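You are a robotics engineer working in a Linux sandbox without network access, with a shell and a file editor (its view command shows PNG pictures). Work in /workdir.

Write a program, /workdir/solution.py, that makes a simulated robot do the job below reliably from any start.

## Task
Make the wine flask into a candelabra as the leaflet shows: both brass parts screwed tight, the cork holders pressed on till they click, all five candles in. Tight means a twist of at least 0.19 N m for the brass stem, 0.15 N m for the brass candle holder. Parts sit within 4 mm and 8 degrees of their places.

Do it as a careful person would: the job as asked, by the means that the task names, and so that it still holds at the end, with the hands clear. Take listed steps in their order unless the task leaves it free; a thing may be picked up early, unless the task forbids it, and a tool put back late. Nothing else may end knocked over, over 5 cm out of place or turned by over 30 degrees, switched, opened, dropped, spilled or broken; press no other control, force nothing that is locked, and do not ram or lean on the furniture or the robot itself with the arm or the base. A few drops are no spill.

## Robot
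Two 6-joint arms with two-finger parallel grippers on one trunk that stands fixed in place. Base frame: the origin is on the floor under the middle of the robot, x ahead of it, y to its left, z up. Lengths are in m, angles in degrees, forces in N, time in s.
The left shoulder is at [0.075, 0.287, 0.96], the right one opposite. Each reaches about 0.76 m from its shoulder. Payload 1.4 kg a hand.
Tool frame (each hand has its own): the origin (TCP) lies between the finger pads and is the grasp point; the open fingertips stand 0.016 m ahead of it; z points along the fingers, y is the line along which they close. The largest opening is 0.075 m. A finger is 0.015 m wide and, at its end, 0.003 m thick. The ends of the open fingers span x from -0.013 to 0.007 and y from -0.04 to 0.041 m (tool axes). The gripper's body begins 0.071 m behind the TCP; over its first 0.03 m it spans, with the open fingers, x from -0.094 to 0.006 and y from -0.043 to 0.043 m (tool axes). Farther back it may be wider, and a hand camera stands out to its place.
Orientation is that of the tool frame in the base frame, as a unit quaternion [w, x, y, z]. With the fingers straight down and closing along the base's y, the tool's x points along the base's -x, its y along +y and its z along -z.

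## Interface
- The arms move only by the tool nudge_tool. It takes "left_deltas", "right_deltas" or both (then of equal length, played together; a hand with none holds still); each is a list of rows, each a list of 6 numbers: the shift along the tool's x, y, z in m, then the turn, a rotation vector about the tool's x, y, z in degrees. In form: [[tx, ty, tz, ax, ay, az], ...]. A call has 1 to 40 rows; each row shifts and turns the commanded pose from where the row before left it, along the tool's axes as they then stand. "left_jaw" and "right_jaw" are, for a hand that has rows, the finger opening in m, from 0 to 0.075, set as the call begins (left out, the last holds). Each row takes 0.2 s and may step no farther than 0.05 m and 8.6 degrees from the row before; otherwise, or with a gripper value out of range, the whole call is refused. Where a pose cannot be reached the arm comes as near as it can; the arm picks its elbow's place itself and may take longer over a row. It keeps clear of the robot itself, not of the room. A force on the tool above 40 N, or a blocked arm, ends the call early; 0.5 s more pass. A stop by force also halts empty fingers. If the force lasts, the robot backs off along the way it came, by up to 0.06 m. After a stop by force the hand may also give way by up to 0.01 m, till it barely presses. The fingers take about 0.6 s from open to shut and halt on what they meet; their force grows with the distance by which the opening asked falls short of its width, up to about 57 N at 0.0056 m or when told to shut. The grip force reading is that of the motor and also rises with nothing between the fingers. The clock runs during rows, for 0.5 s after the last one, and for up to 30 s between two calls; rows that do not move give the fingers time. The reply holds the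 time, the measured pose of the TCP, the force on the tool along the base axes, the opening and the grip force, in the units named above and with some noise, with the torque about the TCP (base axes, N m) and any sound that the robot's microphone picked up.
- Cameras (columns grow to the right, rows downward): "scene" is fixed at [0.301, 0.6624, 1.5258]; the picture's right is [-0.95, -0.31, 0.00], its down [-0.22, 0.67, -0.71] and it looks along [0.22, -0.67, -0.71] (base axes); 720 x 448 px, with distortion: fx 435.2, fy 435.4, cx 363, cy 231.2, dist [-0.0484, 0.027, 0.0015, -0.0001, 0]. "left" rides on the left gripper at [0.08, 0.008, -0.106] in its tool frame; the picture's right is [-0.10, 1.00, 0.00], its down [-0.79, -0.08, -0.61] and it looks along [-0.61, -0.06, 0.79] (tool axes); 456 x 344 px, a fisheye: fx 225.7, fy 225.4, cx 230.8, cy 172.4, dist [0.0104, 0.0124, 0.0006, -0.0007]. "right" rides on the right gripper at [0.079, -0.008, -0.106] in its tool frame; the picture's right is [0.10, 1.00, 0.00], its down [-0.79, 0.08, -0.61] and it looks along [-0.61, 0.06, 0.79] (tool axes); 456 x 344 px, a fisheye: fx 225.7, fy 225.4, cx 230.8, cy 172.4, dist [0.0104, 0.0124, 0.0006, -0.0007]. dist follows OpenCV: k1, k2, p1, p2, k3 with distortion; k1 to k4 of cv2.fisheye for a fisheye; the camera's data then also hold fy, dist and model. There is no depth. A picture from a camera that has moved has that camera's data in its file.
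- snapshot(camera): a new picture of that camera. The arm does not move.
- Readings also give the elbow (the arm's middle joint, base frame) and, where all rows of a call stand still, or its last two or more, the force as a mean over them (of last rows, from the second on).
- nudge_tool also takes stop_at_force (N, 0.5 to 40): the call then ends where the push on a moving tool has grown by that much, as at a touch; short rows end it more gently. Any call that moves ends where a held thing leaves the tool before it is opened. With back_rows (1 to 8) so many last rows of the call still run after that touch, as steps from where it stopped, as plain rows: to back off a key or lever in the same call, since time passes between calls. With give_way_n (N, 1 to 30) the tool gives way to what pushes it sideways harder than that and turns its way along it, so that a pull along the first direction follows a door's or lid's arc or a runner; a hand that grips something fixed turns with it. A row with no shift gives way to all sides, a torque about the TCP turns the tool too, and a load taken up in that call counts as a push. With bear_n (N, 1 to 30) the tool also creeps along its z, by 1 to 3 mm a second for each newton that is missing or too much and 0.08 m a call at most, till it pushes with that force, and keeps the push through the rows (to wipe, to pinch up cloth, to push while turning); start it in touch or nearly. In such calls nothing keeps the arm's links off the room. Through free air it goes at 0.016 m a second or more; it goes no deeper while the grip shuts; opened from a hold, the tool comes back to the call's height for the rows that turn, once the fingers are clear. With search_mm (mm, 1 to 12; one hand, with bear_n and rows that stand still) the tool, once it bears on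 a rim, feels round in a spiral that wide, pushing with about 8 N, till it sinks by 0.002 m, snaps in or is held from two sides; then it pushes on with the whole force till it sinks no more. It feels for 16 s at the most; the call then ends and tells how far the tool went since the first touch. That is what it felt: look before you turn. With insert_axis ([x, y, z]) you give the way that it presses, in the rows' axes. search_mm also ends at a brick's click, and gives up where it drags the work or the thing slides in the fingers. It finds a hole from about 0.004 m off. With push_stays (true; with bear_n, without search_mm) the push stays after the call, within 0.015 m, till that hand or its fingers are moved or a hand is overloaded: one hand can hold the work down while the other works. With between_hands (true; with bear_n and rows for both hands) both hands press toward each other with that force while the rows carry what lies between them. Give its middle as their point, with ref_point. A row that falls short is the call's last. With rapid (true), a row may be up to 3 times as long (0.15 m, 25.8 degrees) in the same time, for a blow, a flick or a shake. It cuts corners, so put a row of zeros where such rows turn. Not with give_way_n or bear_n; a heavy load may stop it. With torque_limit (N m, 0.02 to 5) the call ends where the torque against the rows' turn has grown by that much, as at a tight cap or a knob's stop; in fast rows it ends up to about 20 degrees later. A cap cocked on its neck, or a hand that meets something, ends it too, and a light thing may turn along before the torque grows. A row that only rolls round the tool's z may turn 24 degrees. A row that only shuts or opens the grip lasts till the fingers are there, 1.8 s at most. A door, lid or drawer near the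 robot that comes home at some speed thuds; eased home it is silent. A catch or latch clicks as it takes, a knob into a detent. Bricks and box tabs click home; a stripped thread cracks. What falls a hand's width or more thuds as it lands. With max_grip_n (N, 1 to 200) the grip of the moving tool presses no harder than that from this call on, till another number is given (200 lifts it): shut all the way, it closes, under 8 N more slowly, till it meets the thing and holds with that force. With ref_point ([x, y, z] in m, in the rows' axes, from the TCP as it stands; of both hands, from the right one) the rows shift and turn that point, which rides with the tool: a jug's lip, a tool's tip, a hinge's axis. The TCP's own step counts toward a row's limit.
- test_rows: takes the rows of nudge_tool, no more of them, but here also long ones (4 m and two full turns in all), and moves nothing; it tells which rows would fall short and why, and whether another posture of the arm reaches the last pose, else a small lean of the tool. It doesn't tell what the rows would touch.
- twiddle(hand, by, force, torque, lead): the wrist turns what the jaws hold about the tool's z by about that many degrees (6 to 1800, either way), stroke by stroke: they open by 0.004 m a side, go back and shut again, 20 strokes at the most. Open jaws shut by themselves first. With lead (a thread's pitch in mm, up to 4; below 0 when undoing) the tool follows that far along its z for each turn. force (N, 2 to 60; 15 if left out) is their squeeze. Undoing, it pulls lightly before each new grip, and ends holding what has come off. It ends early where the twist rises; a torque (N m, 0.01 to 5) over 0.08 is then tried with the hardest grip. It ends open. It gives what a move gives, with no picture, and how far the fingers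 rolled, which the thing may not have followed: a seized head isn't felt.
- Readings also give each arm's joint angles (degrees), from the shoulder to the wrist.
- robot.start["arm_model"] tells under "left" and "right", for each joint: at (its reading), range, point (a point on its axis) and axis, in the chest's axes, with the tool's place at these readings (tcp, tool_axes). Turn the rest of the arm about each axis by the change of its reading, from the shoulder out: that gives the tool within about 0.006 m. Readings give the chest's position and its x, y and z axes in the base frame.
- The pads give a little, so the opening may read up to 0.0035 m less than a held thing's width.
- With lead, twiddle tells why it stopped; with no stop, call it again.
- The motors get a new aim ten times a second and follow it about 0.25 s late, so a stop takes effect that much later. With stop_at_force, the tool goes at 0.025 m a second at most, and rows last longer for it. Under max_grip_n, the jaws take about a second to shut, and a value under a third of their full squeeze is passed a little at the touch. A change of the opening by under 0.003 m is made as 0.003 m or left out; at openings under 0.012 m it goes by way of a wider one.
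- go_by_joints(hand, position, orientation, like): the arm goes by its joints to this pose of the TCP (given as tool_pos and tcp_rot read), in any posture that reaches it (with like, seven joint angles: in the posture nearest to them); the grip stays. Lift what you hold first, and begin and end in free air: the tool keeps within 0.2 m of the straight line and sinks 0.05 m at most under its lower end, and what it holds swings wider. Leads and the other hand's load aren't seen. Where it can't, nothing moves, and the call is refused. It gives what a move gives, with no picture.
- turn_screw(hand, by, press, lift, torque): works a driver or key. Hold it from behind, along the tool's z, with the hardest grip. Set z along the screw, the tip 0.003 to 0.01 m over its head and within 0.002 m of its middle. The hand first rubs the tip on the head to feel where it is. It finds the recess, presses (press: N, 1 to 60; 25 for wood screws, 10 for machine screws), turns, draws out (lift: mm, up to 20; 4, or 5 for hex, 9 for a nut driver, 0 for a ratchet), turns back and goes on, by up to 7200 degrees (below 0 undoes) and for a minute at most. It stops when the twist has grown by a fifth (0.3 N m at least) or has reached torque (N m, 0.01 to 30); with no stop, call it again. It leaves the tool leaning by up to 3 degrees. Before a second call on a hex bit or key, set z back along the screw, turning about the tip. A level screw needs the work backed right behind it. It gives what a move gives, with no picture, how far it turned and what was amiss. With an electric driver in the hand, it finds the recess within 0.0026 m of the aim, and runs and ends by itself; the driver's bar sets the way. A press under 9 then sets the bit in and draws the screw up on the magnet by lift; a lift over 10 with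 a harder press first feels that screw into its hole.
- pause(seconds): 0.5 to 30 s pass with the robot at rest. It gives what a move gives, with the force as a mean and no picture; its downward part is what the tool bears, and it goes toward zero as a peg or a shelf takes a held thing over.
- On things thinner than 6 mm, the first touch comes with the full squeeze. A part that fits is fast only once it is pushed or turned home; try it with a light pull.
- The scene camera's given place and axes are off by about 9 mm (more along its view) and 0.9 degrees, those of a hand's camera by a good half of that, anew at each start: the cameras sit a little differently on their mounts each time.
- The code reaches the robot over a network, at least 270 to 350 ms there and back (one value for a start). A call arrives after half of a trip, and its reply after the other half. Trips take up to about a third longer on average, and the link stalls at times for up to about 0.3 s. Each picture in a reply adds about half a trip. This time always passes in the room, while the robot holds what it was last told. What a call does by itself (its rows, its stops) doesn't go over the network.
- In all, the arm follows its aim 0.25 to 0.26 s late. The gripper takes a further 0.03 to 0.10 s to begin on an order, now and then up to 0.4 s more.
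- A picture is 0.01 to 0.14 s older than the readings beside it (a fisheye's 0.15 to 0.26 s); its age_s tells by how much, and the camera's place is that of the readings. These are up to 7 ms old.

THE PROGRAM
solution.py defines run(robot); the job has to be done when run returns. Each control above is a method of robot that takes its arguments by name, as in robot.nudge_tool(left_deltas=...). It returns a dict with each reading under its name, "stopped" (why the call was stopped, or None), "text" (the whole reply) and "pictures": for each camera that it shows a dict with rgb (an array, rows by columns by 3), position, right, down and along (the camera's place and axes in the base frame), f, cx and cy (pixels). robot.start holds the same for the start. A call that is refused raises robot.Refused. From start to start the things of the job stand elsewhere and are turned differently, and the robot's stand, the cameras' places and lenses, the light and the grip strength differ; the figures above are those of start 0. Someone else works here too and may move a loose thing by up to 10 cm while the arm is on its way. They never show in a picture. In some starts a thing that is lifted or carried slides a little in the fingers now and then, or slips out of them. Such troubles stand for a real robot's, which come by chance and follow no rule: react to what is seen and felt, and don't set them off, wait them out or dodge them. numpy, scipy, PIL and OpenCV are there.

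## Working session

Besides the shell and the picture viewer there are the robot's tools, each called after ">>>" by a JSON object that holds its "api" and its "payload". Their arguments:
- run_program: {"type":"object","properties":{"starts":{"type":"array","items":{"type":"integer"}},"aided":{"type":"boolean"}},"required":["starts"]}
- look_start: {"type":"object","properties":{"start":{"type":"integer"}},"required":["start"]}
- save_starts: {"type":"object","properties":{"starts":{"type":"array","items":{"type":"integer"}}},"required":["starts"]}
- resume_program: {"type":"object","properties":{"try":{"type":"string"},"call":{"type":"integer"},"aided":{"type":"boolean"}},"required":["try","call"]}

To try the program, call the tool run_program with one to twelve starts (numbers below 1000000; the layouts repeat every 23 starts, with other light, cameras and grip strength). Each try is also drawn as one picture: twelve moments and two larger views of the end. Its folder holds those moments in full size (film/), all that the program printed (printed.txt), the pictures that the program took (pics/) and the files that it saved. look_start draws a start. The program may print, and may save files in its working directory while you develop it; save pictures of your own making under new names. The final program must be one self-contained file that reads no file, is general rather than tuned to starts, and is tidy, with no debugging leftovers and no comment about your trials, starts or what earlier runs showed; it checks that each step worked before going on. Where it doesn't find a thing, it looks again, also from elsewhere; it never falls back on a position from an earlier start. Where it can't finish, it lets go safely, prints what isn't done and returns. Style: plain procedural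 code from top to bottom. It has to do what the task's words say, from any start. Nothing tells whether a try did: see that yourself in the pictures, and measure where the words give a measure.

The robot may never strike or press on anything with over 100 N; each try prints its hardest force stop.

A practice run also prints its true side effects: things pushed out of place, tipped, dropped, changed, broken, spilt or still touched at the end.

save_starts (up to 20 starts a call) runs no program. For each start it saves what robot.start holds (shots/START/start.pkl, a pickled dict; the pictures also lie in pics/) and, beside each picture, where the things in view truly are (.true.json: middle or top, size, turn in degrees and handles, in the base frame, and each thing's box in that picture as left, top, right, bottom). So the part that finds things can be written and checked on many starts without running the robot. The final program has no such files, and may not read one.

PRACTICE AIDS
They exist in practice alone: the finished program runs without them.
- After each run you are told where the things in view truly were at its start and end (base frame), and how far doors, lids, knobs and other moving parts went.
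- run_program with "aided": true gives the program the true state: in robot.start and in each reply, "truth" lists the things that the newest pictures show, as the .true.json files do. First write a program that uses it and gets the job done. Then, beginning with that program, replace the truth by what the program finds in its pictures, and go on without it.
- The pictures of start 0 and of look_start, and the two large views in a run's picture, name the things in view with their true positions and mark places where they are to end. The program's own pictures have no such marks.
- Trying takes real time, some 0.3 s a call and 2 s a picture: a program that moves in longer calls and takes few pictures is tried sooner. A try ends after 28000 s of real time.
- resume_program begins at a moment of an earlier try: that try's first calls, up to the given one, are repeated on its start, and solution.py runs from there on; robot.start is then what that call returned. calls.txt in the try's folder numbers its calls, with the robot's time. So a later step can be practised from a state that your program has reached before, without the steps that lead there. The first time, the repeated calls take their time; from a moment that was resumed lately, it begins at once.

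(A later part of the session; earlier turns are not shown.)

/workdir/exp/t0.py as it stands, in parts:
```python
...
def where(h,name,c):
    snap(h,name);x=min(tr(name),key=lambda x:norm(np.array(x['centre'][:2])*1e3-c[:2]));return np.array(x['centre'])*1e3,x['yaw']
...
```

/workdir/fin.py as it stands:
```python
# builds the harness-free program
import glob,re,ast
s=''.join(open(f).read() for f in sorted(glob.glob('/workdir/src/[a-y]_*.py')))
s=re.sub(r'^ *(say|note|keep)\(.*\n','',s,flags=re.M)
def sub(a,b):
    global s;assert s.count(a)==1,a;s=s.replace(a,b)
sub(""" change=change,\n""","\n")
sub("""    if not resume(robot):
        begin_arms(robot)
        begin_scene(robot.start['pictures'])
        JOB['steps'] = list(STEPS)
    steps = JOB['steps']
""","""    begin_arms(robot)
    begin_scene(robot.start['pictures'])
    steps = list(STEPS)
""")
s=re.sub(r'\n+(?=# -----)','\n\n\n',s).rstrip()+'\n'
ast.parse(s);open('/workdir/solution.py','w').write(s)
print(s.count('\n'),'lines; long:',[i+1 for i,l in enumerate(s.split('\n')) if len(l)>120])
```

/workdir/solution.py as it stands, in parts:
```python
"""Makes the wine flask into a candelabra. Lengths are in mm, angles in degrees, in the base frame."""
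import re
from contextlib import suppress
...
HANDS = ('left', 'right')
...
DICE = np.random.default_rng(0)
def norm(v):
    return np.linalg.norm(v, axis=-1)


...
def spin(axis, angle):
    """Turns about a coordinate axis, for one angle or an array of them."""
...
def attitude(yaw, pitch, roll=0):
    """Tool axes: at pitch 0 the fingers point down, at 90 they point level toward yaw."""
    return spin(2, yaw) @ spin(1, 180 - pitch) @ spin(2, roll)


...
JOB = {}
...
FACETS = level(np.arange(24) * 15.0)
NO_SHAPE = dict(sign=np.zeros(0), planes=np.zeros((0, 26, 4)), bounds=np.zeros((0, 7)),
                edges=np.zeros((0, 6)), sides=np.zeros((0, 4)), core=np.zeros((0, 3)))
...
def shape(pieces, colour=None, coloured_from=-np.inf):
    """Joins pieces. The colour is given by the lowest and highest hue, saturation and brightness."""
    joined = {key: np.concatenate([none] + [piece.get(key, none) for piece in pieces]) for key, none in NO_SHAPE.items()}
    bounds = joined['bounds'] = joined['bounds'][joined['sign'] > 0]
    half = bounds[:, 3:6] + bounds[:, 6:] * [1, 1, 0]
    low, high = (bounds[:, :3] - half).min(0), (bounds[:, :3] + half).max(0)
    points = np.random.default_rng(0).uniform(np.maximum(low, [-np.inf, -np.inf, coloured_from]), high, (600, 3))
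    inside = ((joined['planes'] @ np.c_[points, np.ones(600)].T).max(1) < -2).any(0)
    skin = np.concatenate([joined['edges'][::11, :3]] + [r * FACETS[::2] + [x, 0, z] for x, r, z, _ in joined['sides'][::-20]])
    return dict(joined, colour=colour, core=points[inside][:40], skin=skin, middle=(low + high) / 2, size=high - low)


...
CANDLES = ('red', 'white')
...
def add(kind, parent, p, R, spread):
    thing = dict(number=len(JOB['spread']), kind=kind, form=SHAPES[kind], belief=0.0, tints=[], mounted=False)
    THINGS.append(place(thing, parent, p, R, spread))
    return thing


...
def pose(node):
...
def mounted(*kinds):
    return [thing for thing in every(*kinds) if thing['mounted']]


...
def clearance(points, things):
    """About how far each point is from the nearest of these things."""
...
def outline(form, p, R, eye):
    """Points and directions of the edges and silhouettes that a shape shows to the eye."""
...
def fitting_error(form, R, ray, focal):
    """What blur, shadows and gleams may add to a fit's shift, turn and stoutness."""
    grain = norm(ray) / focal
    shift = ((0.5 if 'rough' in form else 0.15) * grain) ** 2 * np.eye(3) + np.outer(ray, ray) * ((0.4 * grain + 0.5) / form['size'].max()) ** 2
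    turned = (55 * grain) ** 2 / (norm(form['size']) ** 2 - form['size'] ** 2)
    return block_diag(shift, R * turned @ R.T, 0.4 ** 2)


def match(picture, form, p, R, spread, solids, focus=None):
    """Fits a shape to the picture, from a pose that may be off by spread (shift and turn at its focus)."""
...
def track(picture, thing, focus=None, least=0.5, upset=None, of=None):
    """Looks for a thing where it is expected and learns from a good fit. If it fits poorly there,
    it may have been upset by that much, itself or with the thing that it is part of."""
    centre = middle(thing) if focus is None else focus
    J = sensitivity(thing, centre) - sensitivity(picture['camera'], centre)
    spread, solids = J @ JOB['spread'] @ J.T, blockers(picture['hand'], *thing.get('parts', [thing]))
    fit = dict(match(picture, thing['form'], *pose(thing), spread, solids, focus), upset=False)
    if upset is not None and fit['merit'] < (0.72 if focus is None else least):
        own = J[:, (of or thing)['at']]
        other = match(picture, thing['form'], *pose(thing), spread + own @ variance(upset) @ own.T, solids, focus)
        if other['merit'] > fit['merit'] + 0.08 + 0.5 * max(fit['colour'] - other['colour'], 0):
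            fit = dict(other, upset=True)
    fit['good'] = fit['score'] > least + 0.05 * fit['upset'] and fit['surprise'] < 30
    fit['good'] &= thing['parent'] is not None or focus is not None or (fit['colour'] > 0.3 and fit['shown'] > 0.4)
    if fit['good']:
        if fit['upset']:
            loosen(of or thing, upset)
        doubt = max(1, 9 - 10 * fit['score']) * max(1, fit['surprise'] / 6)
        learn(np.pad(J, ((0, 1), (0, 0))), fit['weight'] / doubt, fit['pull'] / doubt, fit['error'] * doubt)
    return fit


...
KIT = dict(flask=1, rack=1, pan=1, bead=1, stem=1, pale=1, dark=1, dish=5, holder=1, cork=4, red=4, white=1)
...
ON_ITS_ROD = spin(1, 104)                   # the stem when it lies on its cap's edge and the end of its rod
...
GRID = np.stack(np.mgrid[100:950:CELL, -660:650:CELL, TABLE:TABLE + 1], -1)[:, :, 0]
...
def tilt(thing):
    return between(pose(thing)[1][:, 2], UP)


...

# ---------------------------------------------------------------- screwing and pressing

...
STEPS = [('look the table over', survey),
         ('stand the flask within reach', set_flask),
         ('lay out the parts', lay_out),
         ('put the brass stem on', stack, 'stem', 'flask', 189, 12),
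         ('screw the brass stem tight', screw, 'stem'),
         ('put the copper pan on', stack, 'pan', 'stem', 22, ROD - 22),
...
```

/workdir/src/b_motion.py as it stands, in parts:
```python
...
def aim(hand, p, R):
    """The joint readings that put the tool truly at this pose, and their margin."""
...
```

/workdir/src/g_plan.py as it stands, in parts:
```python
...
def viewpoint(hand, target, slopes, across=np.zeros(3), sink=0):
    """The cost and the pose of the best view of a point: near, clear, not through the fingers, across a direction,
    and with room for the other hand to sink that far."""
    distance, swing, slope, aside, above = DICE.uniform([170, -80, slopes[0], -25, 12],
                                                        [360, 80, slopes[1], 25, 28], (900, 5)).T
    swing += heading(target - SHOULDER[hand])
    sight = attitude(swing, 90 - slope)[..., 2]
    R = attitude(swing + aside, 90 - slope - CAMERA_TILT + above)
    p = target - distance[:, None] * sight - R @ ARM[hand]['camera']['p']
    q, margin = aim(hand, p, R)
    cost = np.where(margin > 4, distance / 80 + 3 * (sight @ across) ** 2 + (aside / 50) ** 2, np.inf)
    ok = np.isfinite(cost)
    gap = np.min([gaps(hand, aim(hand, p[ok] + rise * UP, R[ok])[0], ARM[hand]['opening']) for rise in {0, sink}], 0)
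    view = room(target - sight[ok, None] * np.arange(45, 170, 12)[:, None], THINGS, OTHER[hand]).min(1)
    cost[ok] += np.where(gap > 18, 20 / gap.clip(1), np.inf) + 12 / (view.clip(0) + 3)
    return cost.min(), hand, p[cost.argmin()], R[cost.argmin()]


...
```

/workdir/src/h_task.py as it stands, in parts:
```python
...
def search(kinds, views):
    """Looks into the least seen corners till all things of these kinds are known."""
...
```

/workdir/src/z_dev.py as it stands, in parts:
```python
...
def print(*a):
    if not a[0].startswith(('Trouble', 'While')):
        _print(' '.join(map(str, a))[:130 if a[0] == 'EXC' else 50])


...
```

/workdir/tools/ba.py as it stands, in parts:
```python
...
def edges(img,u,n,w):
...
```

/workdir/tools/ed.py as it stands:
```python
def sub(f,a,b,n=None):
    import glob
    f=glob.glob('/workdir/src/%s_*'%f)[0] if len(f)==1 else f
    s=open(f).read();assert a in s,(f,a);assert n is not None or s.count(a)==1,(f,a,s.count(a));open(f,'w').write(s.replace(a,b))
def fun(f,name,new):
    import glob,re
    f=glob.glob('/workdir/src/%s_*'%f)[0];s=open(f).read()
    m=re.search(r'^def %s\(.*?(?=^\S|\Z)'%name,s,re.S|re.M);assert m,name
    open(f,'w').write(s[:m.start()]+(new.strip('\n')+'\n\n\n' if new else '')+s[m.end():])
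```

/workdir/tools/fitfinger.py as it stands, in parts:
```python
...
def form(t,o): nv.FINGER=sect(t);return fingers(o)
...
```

```bash
cd /workdir && cat src/f_survey.py; python3 fin.py; awk 'length>120{print FNR": "$0}' solution.py
```

```text
# ---------------------------------------------------------------- finding the things on the table

KIT = dict(flask=1, rack=1, pan=1, bead=1, stem=1, pale=1, dark=1, dish=5, holder=1, cork=4, red=4, white=1)
NAMES = dict(flask='flask', rack='candle rack', pan='copper pan', bead='bead', stem='brass stem', pale='pale arm',
             dark='dark arm', dish='drip dish', holder='brass holder', cork='cork holder', red='red candle',
             white='white candle')
TWINS = {('cork', 'holder'): ([0.01, 1, 0], 1.03), ('dark', 'pale'): ([0, 0, 1], 0.66)}
TABLE_GREEN = (125, 0.14, 0.4), (178, 0.36, 9)
TABLE_LILAC = (235, 0.14, 0.4), (285, 0.4, 9)
PAPER = (-60, 0, 0.4), (300, 0.13, 9)
ON_ITS_ROD = spin(1, 104)                   # the stem when it lies on its cap's edge and the end of its rod
CELL = 5
GRID = np.stack(np.mgrid[100:950:CELL, -660:650:CELL, TABLE:TABLE + 1], -1)[:, :, 0]


def ground(picture, height=0.0):
    """Where each pixel's ray comes down to this height over the table."""
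    eye, axes = pose(picture['camera'])
    rays = picture['rays'] @ axes.T
    return eye + rays * (TABLE + height - eye[2]) / np.minimum(rays[..., 2:], -0.01)


def bare(picture):
    return (coloured(picture, TABLE_GREEN) | coloured(picture, TABLE_LILAC)) & picture['framed']


def on_grid(layer, points):
    cells = ((points - GRID[0, 0])[..., :2] / CELL + 0.5).clip(0, np.subtract(layer.shape, 1)).astype(int)
    return layer[cells[..., 0], cells[..., 1]]


def depth_in(region):
    return CELL * cv2.distanceTransform(np.uint8(region), cv2.DIST_L2, 5).clip(0, 200)


def chart(picture):
    """Maps the table: how far each cell is from its edge, from anything on it and from the leaflet."""
    eye = pose(picture['camera'])
    layers = np.uint8(np.dstack([bare(picture), coloured(picture, PAPER)]))
    layers = cv2.remap(layers, project(picture, eye, GRID).astype(np.float32), None, cv2.INTER_NEAREST)
    layers *= norm(GRID - eye[0])[..., None] < 2 * (eye[0][2] - TABLE)
    JOB['bare'] = JOB.get('bare', False) | (cv2.morphologyEx(layers[..., 0], cv2.MORPH_OPEN, np.ones((4, 4))) > 0)
    paper = cv2.morphologyEx(layers[..., 1], cv2.MORPH_CLOSE, np.ones((3, 3)))
    JOB['paper'] = JOB.get('paper', False) | (cv2.morphologyEx(paper, cv2.MORPH_OPEN, np.ones((4, 4))) > 0)
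    table = np.zeros_like(paper)
    wide = np.argwhere(cv2.morphologyEx(np.uint8(JOB['bare']), cv2.MORPH_OPEN, np.ones((15, 15))))
    if len(wide):
        cv2.fillConvexPoly(table, cv2.convexHull(np.int32(wide[:, ::-1])), 1)
    _, labels, stats, _ = cv2.connectedComponentsWithStats(np.uint8(JOB['paper'] & ~JOB['bare']))
    leaflet = (labels > 0) & (stats[labels, cv2.CC_STAT_AREA] > 400) & (GRID[..., 0] > 450)
    clutter = cv2.morphologyEx(table * ~JOB['bare'] * (abs(GRID[..., 1] + 100) > 450), cv2.MORPH_OPEN, np.ones((12, 12)))
    JOB.update(inside=depth_in(np.pad(table[1:-1, 1:-1], 1)), free=depth_in(JOB['bare']),
               leaflet=depth_in(~leaflet), clutter=depth_in(clutter == 0))


def unexplained(picture):
    """The pixels that look at the table and show no known thing."""
    points = ground(picture)[::2, ::2]
    clear = on_grid(JOB['inside'], points) > 10
    clear[clear] = in_sight(picture, pose(picture['camera']), points[clear], blockers(picture['hand']))
    return cv2.erode(cv2.resize(np.uint8(clear), picture['tone'].shape[1::-1]), np.ones((3, 3))) > 0


def settle(kind, centre, R):
    """The nearest pose in which a part with its middle over this point rests on the table."""
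    form = SHAPES[kind]
    if abs(R[2, 2]) > 0.7:
        R = turn_onto(R[:, 2], np.sign(R[2, 2]) * UP) @ R
    elif kind in WOODEN:
        R = turn_onto(R[:, 1], np.sign(R[2, 1]) * UP) @ R
    else:
        R = spin(2, heading(R[:, 2])) @ (ON_ITS_ROD if kind == 'stem' and R[2, 2] < -0.12 else spin(1, 90))
    centres, halves, radii = np.split(form['bounds'], [3, 6], 1)
    lowest = (centres @ R[2] - halves @ abs(R[2]) - radii[:, 0] * norm(R[2, :2])).min()
    return np.r_[(centre - R @ form['middle'])[:2], TABLE - lowest], R


def resting(kind, points, fallen):
    """The poses in which a part may rest so as to cover these points."""
    form = SHAPES[kind]
    lengthwise = heading(np.linalg.eigh(np.cov(points[:, :2].T))[1][:, 1])
    ways = [spin(2, lengthwise)]
    if kind in CANDLES:
        ways += list(spin(2, lengthwise + np.array([0, 180])) @ spin(1, 90))
    elif kind == 'stem' or (fallen and kind in ('bead', 'holder', 'cork')):
        for lying in [spin(1, 90)] + [ON_ITS_ROD] * (kind == 'stem'):
            ways += list(spin(2, np.arange(0, 360, 20)) @ lying)
    elif fallen and kind in WOODEN:
        ways += list(ways[0] @ spin(0, [-90, 90]))
    if fallen and kind in ('pan', 'dish', 'holder', 'cork', 'dark', 'pale'):
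        ways.append(ways[0] @ spin(0, 180))
    return [settle(kind, points.mean(0) + R @ (form['middle'] - form['core'].mean(0)), R) for R in ways]


def likeness(fit):
    """Ranks a fit. A part that is upside down hides its hollow, so its outline fits more easily."""
    return fit['shown'] > 0.7 and fit['score'] + 0.2 * fit['colour'] - 0.15 * (fit['R'][2, 2] < -0.7)


def candidates(picture, kind, clear):
    """Fits of one kind of part to the patches of its colour that the table surrounds."""
    form, solids, eye = SHAPES[kind], blockers(picture['hand']), pose(picture['camera'])[0]
    alike = coloured(picture, form['colour'])
    patches = cv2.morphologyEx(np.uint8(alike & clear), cv2.MORPH_OPEN, np.ones((2, 2)))
    count, labels = cv2.connectedComponents(cv2.morphologyEx(patches, cv2.MORPH_CLOSE, np.ones((4, 4))))
    places = ground(picture, 125 if kind == 'flask' else 0.6 * form['size'].min())
    spread = np.diag((ON_TABLE * (12 + form['size'].max() / 25)) ** 2 + np.array([0, 0, 8, 2, 2, 0]) ** 2)
    for label in range(1, count):
        points = places[labels == label]
        extent = norm(np.ptp(points, axis=0)) / form['size'].max()
        if len(points) < 25 or not 0.4 < extent < 3.5 or norm(points.mean(0) - eye) > min(560, 3 * (eye[2] - TABLE)):
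            continue
        fits = [match(picture, form, p, R, spread, solids) for p, R in resting(kind, points, kind in JOB['fallen'])]
        fit = dict(max(fits, key=likeness), kind=kind)
        note(picture, None, fit)
        if fit['shown'] > 0.7 and fit['score'] > 0.58 - 0.1 * (kind == 'dish') and fit['colour'] > 0.5:
            hull = cv2.fillConvexPoly(np.zeros_like(patches), cv2.convexHull(np.int32(fit['pixels'])), 1)
            ring = cv2.dilate(hull, np.ones((13, 13))) > cv2.dilate(hull, np.ones((7, 7)))
            if bare(picture)[ring].mean() > 0.35 + (alike & ~hull.astype(bool))[ring].mean():
                yield fit


def confirm(thing, fit):
    """Keeps count of how well a thing was seen, and tells parts of one shape apart by their tint."""
    thing['belief'] = min(thing['belief'] + fit['score'], 2 + fit['score'])
    for kinds, (weights, limit) in TWINS.items():
        if thing['kind'] in kinds and len(fit['tints']) > 30:
            thing['tints'].append(np.median(fit['tints'] @ weights))
            thing['kind'] = kinds[int(np.mean(thing['tints']) > limit)]
            thing['form'] = SHAPES[thing['kind']]


def discover(picture):
    """Adds the parts that the picture shows and that aren't known yet: first those that hide others."""
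    eye = pose(picture['camera'])[0]
    small = ['stem', 'pan', 'bead', 'holder', 'cork', 'dish', *JOB['fallen'] & {'red', 'white'}]
    for kinds in (['flask'], ['rack', 'pale', 'dark'], small):
        clear = unexplained(picture)
        fits = [fit for kind in kinds for fit in candidates(picture, kind, clear)]
        for fit in sorted(fits, key=lambda fit: 0.01 * fit['surprise'] - fit['score'] - 0.3 * fit['colour']):
            kind, form = fit['kind'], SHAPES[fit['kind']]
            ray = fit['p'] + fit['R'] @ form['middle'] - eye
            p, R = settle(kind, eye, fit['R'])
            p[:2] += ray[:2] * (p + R @ form['middle'] - eye)[2] / ray[2]
            if clearance(p + form['core'] @ R.T, THINGS).min() < 1:
                continue
            thing = add(kind, None, p, R, ON_TABLE * 5)
            J = sensitivity(picture['camera'], p) * (ON_TABLE > 0.1)[:, None]
            J[:, thing['at']] += np.eye(6)
            JOB['spread'][thing['at']] = J @ JOB['spread']
            JOB['spread'][:, thing['at']] = JOB['spread'] @ J.T
            for x in SLOTS if kind == 'rack' else ():
                add('red', thing, [x, 0, 5], np.eye(3), [0.5, 0.5, 0.3, 1, 1, 0])
            fit = track(picture, thing, least=0.45)
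            if fit['good']:
                confirm(thing, fit)
            else:
                forget(thing)


def find_again(picture, thing):
    """Looks all over the picture for the flask or the rack, which take their parts along when they are moved."""
    riders = [other for other in THINGS if rides_on(other, thing)]
    THINGS[:] = others(*riders)
    fits = list(candidates(picture, thing['kind'], unexplained(picture)))
    THINGS.extend(riders)
    for fit in fits:
        if 8 < norm(fit['p'] - thing['p']) < 130:
            turned = wrap(heading(fit['R'][:, 0]) - heading(thing['R'][:, 0]), 180) * (thing['kind'] == 'rack')
            place(thing, None, np.r_[fit['p'][:2], TABLE], spin(2, turned) @ thing['R'], 8 * ON_TABLE)
            say('FOUND AGAIN', thing['kind'], thing['p'])
            track(picture, thing)


def take_bearings(picture, *but):
    """Tracks what rests on the table, which tells where the camera truly is. Returns the things with their fits."""
    eye = pose(picture['camera'])[0]
    near = [thing for kind in KIT for thing in every(kind)
            if thing['parent'] is None and thing not in but and norm(thing['p'] - eye) < 560]
    return [(thing, track(picture, thing, least=0.55)) for thing in near]


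def study(picture):
    """Takes in all that a picture of the table shows."""
    hand = picture['hand']
    if not ARM[hand]['held']:
        track(picture, ARM[hand]['fingers'], least=0.45)
    for thing, fit in take_bearings(picture):
        if fit['good']:
            confirm(thing, fit)
        elif fit['shown'] > 0.5 and thing['kind'] in ('flask', 'rack') and mounted('flask'):
            find_again(picture, thing)
        elif fit['shown'] > 0.8 and fit['score'] < 0.45:
            thing['belief'] -= 1.2 - fit['colour']
            if thing['belief'] < 0:
                forget(thing)
    chart(picture)
    discover(picture)
    for rack in every('rack'):
        candles = [thing for thing in THINGS if thing['parent'] is rack]
        if len(candles) == len(SLOTS):
            tell_white(picture, candles)
    eye = pose(picture['camera'])
    seen = norm(GRID - eye[0]) < min(520, 2.5 * (eye[0][2] - TABLE))
    seen[seen] = in_sight(picture, eye, GRID[seen], blockers(hand))
    JOB['unseen'] *= np.where(depth_in(seen) > 20, 0.2, 1)


def tell_white(picture, candles):
    """The white candle is the one that has shown the least red."""
    eye, red = pose(picture['camera']), coloured(picture, SHAPES['red']['colour'])
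    for candle in candles:
        points = np.linspace(spot(candle, 25 * UP), spot(candle, 70 * UP), 10)
        points = points[in_sight(picture, eye, points, blockers(picture['hand'], candle))]
        x, y = project(picture, eye, points).round().astype(int).T
        candle['tints'] += list(red[y, x] - 0.5)
    white = min(candles, key=lambda candle: sum(candle['tints']))
    for candle in candles:
        candle['kind'] = 'white' if candle is white else 'red'
        candle['form'] = SHAPES[candle['kind']]


2094 lines; long: [416, 422, 721, 773, 902, 1325, 1328, 1342, 1628, 1784, 1947, 2094]
416:     joined = {key: np.concatenate([none] + [piece.get(key, none) for piece in pieces]) for key, none in NO_SHAPE.items()}
422:     skin = np.concatenate([joined['edges'][::11, :3]] + [r * FACETS[::2] + [x, 0, z] for x, r, z, _ in joined['sides'][::-20]])
721:         edges.append(np.c_[(points - p) @ R, directions @ R][clear & (norm(points - focus) < 0.6 * norm(eye[0] - focus))])
773:     shift = ((0.5 if 'rough' in form else 0.15) * grain) ** 2 * np.eye(3) + np.outer(ray, ray) * ((0.4 * grain + 0.5) / form['size'].max()) ** 2
902:     clutter = cv2.morphologyEx(table * ~JOB['bare'] * (abs(GRID[..., 1] + 100) > 450), cv2.MORPH_OPEN, np.ones((12, 12)))
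1325:     ways = [np.eye(3), ON_ITS_ROD if thing['kind'] == 'stem' else before] + [spin(0, 90)] * 3 * (before[2, 2] < -0.7).item()
1328:     for cell in DICE.permutation(GRID[(JOB['free'] > 20) & (GRID[..., 0] < 600) & (abs(GRID[..., 1] + 50) < 480)])[:2500]:
1342: SURVEY = (300, 120, 0, 3, 75), (370, 240, -25, 12, 0), (300, 400, 0, 0, 75), (370, 300, 45, 20, 40), (430, 120, 10, 27, 0)
1628:     for distance, _, thing in sorted((clearance(focus[None], [thing])[0], thing['number'], thing) for thing in mounted(*KIT)):
1784:     return fit['good'] and fit['colour'] > 0.15 and norm(thing['p'] - seat) < 3 and tilt(thing) < 9 + 3 * (thing['kind'] in CANDLES)
1947:         fits = [[match(picture, arm['form'], pose(arm)[0], spin(2, angle) @ pose(arm)[1], spread, solids) for arm in arms]
2094:     print('Not done: ' + ', '.join(dict.fromkeys(step[0] for step in steps)) if steps else 'The candelabra is complete.')
```

```bash
cd /workdir && cat > /tmp/e.py <<'E'
from ed import *
sub('a','''"""Makes the wine flask into a candelabra. Lengths are in mm, angles in degrees, in the base frame."""
''','''"""Makes the wine flask into a candelabra; STEPS, at the end, lists the job in its order.

The hand cameras find each part by its colour and outline. A Kalman filter joins these sightings, and so also learns
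how far the arms and cameras are from their readings. One hand puts a part on while the other one watches.
Lengths are in mm and angles in degrees, in the base frame.
"""
''')
sub('c',"""    joined = {key: np.concatenate([none] + [piece.get(key, none) for piece in pieces]) for key, none in NO_SHAPE.items()}
    bounds = joined['bounds'] = joined['bounds'][joined['sign'] > 0]
""","""    form = {key: np.concatenate([none] + [piece.get(key, none) for piece in pieces]) for key, none in NO_SHAPE.items()}
    bounds = form['bounds'] = form['bounds'][form['sign'] > 0]
""")
sub('c',"""    inside = ((joined['planes'] @ np.c_[points, np.ones(600)].T).max(1) < -2).any(0)
    skin = np.concatenate([joined['edges'][::11, :3]] + [r * FACETS[::2] + [x, 0, z] for x, r, z, _ in joined['sides'][::-20]])
    return dict(joined,""","""    inside = ((form['planes'] @ np.c_[points, np.ones(600)].T).max(1) < -2).any(0)
    hoops = [r * FACETS[::2] + [x, 0, z] for x, r, z, _ in form['sides'][::-20]]
    skin = np.concatenate([form['edges'][::11, :3], *hoops])
    return dict(form,""")
sub('e',"""        edges.append(np.c_[(points - p) @ R, directions @ R][clear & (norm(points - focus) < 0.6 * norm(eye[0] - focus))])
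""","""        near = norm(points - focus) < 0.6 * norm(eye[0] - focus)
        edges.append(np.c_[(points - p) @ R, directions @ R][clear & near])
""")
sub('e',"""    shift = ((0.5 if 'rough' in form else 0.15) * grain) ** 2 * np.eye(3) + np.outer(ray, ray) * ((0.4 * grain + 0.5) / form['size'].max()) ** 2
""","""    shift = ((0.5 if 'rough' in form else 0.15) * grain) ** 2 * np.eye(3)
    depth = np.outer(ray, ray) * ((0.4 * grain + 0.5) / form['size'].max()) ** 2
""")
sub('e',"block_diag(shift, R","block_diag(shift + depth, R")
sub('e',"""    fit['good'] &= thing['parent'] is not None or focus is not None or (fit['colour'] > 0.3 and fit['shown'] > 0.4)
""","""    if thing['parent'] is None and focus is None:
        fit['good'] &= fit['colour'] > 0.2 + 0.1 * fit['upset'] and fit['shown'] > 0.4
""")
sub('f',"""    clutter = cv2.morphologyEx(table * ~JOB['bare'] * (abs(GRID[..., 1] + 100) > 450), cv2.MORPH_OPEN, np.ones((12, 12)))
""","""    table_ends = table * (abs(GRID[..., 1] + 100) > 450)
    clutter = cv2.morphologyEx(table_ends * ~JOB['bare'], cv2.MORPH_OPEN, np.ones((12, 12)))
""")
sub('g',"""    ways = [np.eye(3), ON_ITS_ROD if thing['kind'] == 'stem' else before] + [spin(0, 90)] * 3 * (before[2, 2] < -0.7).item()
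    ways += [attitude(0, 10) @ thing['R']] * (thing['parent'] in HANDS)
    found = []
    for cell in DICE.permutation(GRID[(JOB['free'] > 20) & (GRID[..., 0] < 600) & (abs(GRID[..., 1] + 50) < 480)])[:2500]:
""","""    ways = [np.eye(3), ON_ITS_ROD if thing['kind'] == 'stem' else before]
    if before[2, 2] < -0.7:
        ways += [spin(0, 90)] * 3
    if thing['parent'] in HANDS:
        ways.append(attitude(0, 10) @ thing['R'])
    found, within_reach = [], (GRID[..., 0] < 600) & (abs(GRID[..., 1] + 50) < 480)
    for cell in DICE.permutation(GRID[(JOB['free'] > 20) & within_reach])[:2500]:
""")
sub('h',"""SURVEY = (300, 120, 0, 3, 75), (370, 240, -25, 12, 0), (300, 400, 0, 0, 75), (370, 300, 45, 20, 40), (430, 120, 10, 27, 0)
""","""SURVEY = [(300, 120, 0, 3, 75), (370, 240, -25, 12, 0), (300, 400, 0, 0, 75),       # the left hand's x, y, yaw,
          (370, 300, 45, 20, 40), (430, 120, 10, 27, 0)]                            # pitch and opening
""")
sub('i',"""    for distance, _, thing in sorted((clearance(focus[None], [thing])[0], thing['number'], thing) for thing in mounted(*KIT)):
""","""    parts = [(clearance(focus[None], [thing])[0], thing['number'], thing) for thing in mounted(*KIT)]
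    for distance, _, thing in sorted(parts):
""")
sub('i',"""    return fit['good'] and fit['colour'] > 0.15 and norm(thing['p'] - seat) < 3 and tilt(thing) < 9 + 3 * (thing['kind'] in CANDLES)
""","""    upright = tilt(thing) < (12 if thing['kind'] in CANDLES else 9)
    return fit['good'] and fit['colour'] > 0.15 and norm(thing['p'] - seat) < 3 and upright
""")
sub('i',"""        fits = [[match(picture, arm['form'], pose(arm)[0], spin(2, angle) @ pose(arm)[1], spread, solids) for arm in arms]
                for angle in range(0, 180, 6)]
""","""        fits = [[match(picture, arm['form'], pose(arm)[0], R @ pose(arm)[1], spread, solids) for arm in arms]
                for R in spin(2, np.arange(0, 180, 6))]
""")
sub('j',"""    print('Not done: ' + ', '.join(dict.fromkeys(step[0] for step in steps)) if steps else 'The candelabra is complete.')
""","""    if steps:
        print('Not done: ' + ', '.join(dict.fromkeys(step[0] for step in steps)))
    else:
        print('The candelabra is complete.')
""")
sub('i',"screwing and pressing","screwing")
E
./py /tmp/e.py; python3 fin.py; cat > tools/lint.py <<'E'
import ast,collections,re
s=open('/workdir/solution.py').read();T=ast.parse(s)
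loads=collections.Counter(n.id for n in ast.walk(T) if isinstance(n,ast.Name) and isinstance(n.ctx,ast.Load))
import builtins
top=set()
for n in T.body:
    if isinstance(n,ast.FunctionDef): top.add(n.name)
    elif isinstance(n,ast.Assign): top|={x.id for t in n.targets for x in ast.walk(t) if isinstance(x,ast.Name)}
    elif isinstance(n,(ast.Import,ast.ImportFrom)): top|={a.asname or a.name for a in n.names}
print('unused top:',[t for t in top if not loads[t]])
for f in T.body:
    if isinstance(f,ast.FunctionDef):
        st={n.id for n in ast.walk(f) if isinstance(n,ast.Name) and isinstance(n.ctx,ast.Store)}|{a.arg for n in ast.walk(f) if isinstance(n,ast.arguments) for a in n.args+[x for x in (n.vararg,n.kwarg) if x]}|{n.name for n in ast.walk(f) if isinstance(n,ast.ExceptHandler) and n.name}
        ld={n.id for n in ast.walk(f) if isinstance(n,ast.Name) and isinstance(n.ctx,ast.Load)}
        if st-ld-{'_'}: print(f.name,'unused',st-ld-{'_'})
        if ld-st-top-set(dir(builtins)): print(f.name,'UNDEFINED',ld-st-top-set(dir(builtins)))
        if st&top: print(f.name,'shadows',st&top)
keys=collections.Counter(re.findall(r"'(\w+)'",s)+re.findall(r"[(, ](\w+)=",s))
print('single keys',[k for k,v in keys.items() if v==1])
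E
python3 tools/lint.py
```

```text
2113 lines; long: []
unused top: []
inverse shadows {'lower', 'dip'}
joint_errors shadows {'offset'}
play shadows {'options'}
follow shadows {'options', 'run'}
glide shadows {'options'}
lathe UNDEFINED {'x', 'sign', 'rims'}
loft UNDEFINED {'sign'}
loft shadows {'lower'}
drum shadows {'options'}
bore shadows {'options'}
begin_scene shadows {'mount'}
nearest_edges shadows {'offset'}
fitting_error shadows {'shift'}
match shadows {'offset'}
chart shadows {'wide'}
viewpoint unused {'q'}
set_aside shadows {'place'}
single keys ['_tcp_rot', '_tool_pos', '_opening', '_deltas', 'short', '_jaw', 'down', 'along', 'f', 'fy', 'cx', 'cy', 'dist', 'period', 'roll', 'point', 'like', 'orientation', 'default', 'force', 'max_grip_n', 'way', 'endpoint', 'stout', 'initial', 'borderMode', 'full_matrices', 'things', 'indices', 'return_predecessors', 'across', 'sink', 'ghosts']
```

```bash
cd /workdir && cat > /tmp/e.py <<'E'
from ed import *
import re,glob
def ren(letter,fname,**pairs):
    f=glob.glob('/workdir/src/%s_*.py'%letter)[0];s=open(f).read()
    m=re.search(r'^def %s\(.*?(?=^\S|\Z)'%fname,s[:]+'',re.S|re.M)
    a=m.start();b=re.compile(r'\n\n\n').search(s,a);b=b.start() if b else len(s)
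    body=s[a:b]
    parts=re.split(r'(""".*?""")',body,flags=re.S)
    for old,new in pairs.items():
        assert not any(re.search(r'\b%s\b'%new,p) for p in parts[::2]),(fname,new)
        parts[::2]=[re.sub(r'(?<![\w.\'])%s\b'%old,new,p) for p in parts[::2]]
    open(f,'w').write(s[:a]+''.join(parts)+s[b:])
ren('a','inverse',lower='fore',dip='slope')
ren('b','joint_errors',offset='zero')
for f in ('play','follow','glide'): ren('b',f,options='settings')
ren('b','follow',run='gone')
ren('c','loft',lower='bottom',upper='top')
ren('c','drum',options='settings');ren('c','bore',options='settings')
ren('d','begin_scene',mount='on_hand')
ren('e','nearest_edges',offset='miss');ren('e','match',offset='miss')
ren('e','fitting_error',shift='blur')
ren('f','chart',wide='expanse')
ren('j','set_aside',place='where')
sub('g',"""    q, margin = aim(hand, p, R)
    cost = np.where(margin > 4, distance""","""    margin = aim(hand, p, R)[1]
    cost = np.where(margin > 4, distance""")
E
cp -r src /tmp/src_before; ./py /tmp/e.py; diff -r /tmp/src_before src | grep '^>' ; python3 fin.py; python3 tools/lint.py | head -5
```

```text
>     slope = -heading(A[..., ::2, 2])
>     roll = heading((spin(2, -aside) @ spin(1, -slope) @ A)[..., 1:, 1])
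>     span = np.stack([norm(wrist[..., :2]) - 20, wrist[..., 2]], -1) - 74 * level(-slope)[..., :2]
>     upper, fore = 264.0, np.hypot(245, 60)
>     c = (norm(span) ** 2 - upper ** 2 - fore ** 2) / (2 * upper * fore)
>     shoulder = 90 - heading(span) - heading(fore * level(bend) + [upper, 0, 0])
>     q = np.stack([s * swing, shoulder, elbow, slope - shoulder - elbow + 90, 90 - s * aside, s * roll], -1)
>     zero, sag, scale = errors[..., :6], errors[..., 6:12], errors[..., 12:18]
>     return zero + sag * gravity(hand, q) + scale * (q - MIDDLE) / 100 + errors[..., 23:]
> def play(hand, commands, still=1, **settings):
>     reply = JOB['robot'].nudge_tool(**{hand + '_deltas': rows.round(9).tolist()}, **settings)
> def follow(hand, path, touching=False, **settings):
>     gone, commands = np.zeros(6), []
>         gone = np.where(way * gone < 0, 0, gone) + (q - last) * abs(way)
>     play(hand, commands, **settings)
>         way = np.sign(gone) * (abs(gone) > 0.5)
> def glide(hand, p, R, step=8.0, **settings):
>     follow(hand, [aim(hand, p0 + s * (p - p0), turn(s * swing) @ R0)[0] for s in shares], **settings)
>     for bottom, top in zip(rings, rings[1:]):
>         corners = np.r_[bottom, top]
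>         lines += zip(bottom, top)
> def drum(radius, z0, z1, **settings):
>     return lathe((radius, z0), (radius, z1), **settings)
> def bore(radius, z0, z1, **settings):
>     return drum(radius, z0, z1, sign=-1, **settings)
>         on_hand = (np.array(picture['position']) * 1000 - p) @ R, R.T @ axes
>         arm['camera'] = place(dict(number=-1), hand, *on_hand, [5, 4, 5, 0.45, 0.45, 0.45])
>     miss = steps[2:-2] + 0.25 * (after - before) / np.maximum(2 * here - before - after, 1e-6) * (peak > 0)
>     best = np.arange(len(pixels)), (np.sqrt(peak) * np.exp(-(miss / reach) ** 2)).argmax(1)
>     return miss[best], peak[best] ** 2 / (peak[best] ** 2 + 0.04 ** 2)
>     blur = ((0.5 if 'rough' in form else 0.15) * grain) ** 2 * np.eye(3)
>     return block_diag(blur + depth, R * turned @ R.T, 0.4 ** 2)
>         miss, clarity = nearest_edges(picture, pixels, normals, reach)
>         weights = clarity / (1 + (miss / (0.4 * reach)) ** 2) / (0.6 ** 2 + len(J) / 400)
>         weight, pull = J.T * weights @ J, J.T * weights @ (miss + J @ change)
>     score = leverage(normals) @ (np.sqrt(clarity * aligned) * np.exp(-miss ** 2))
>     expanse = np.argwhere(cv2.morphologyEx(np.uint8(JOB['bare']), cv2.MORPH_OPEN, np.ones((15, 15))))
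>     if len(expanse):
>         cv2.fillConvexPoly(table, cv2.convexHull(np.int32(expanse[:, ::-1])), 1)
>     margin = aim(hand, p, R)[1]
>         raise RuntimeError('there is no where for the %s' % NAMES[thing['kind']])
>     put_down(thing, *min(places, key=lambda where: turns_of(thing, *where[:2], LIFT)[0].min() + 2 * where[2])[:2])
2113 lines; long: []
unused top: ['run']
lathe UNDEFINED {'x', 'sign', 'rims'}
loft UNDEFINED {'sign'}
single keys ['_tcp_rot', '_tool_pos', '_opening', '_deltas', 'short', '_jaw', 'down', 'along', 'f', 'fy', 'cx', 'cy', 'dist', 'period', 'roll', 'point', 'like', 'orientation', 'default', 'force', 'max_grip_n', 'way', 'endpoint', 'stout', 'initial', 'borderMode', 'full_matrices', 'things', 'indices', 'return_predecessors', 'across', 'sink', 'ghosts']
```

```bash
cd /workdir && sed -i "s/there is no where for/there is no place for/" src/j_job.py && python3 fin.py && python3 -B -c "import solution" && cp -r src old/src048 && cp solution.py old/final048.py && grep -n "print(\|open(\|truth\|time\b" solution.py
```

```text
2113 lines; long: []
2066:                print('While clearing the hands:', trouble)
2079:            print('Trouble:', trouble)
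2111:        print('Not done: ' + ', '.join(dict.fromkeys(step[0] for step in steps)))
2113:        print('The candelabra is complete.')
```

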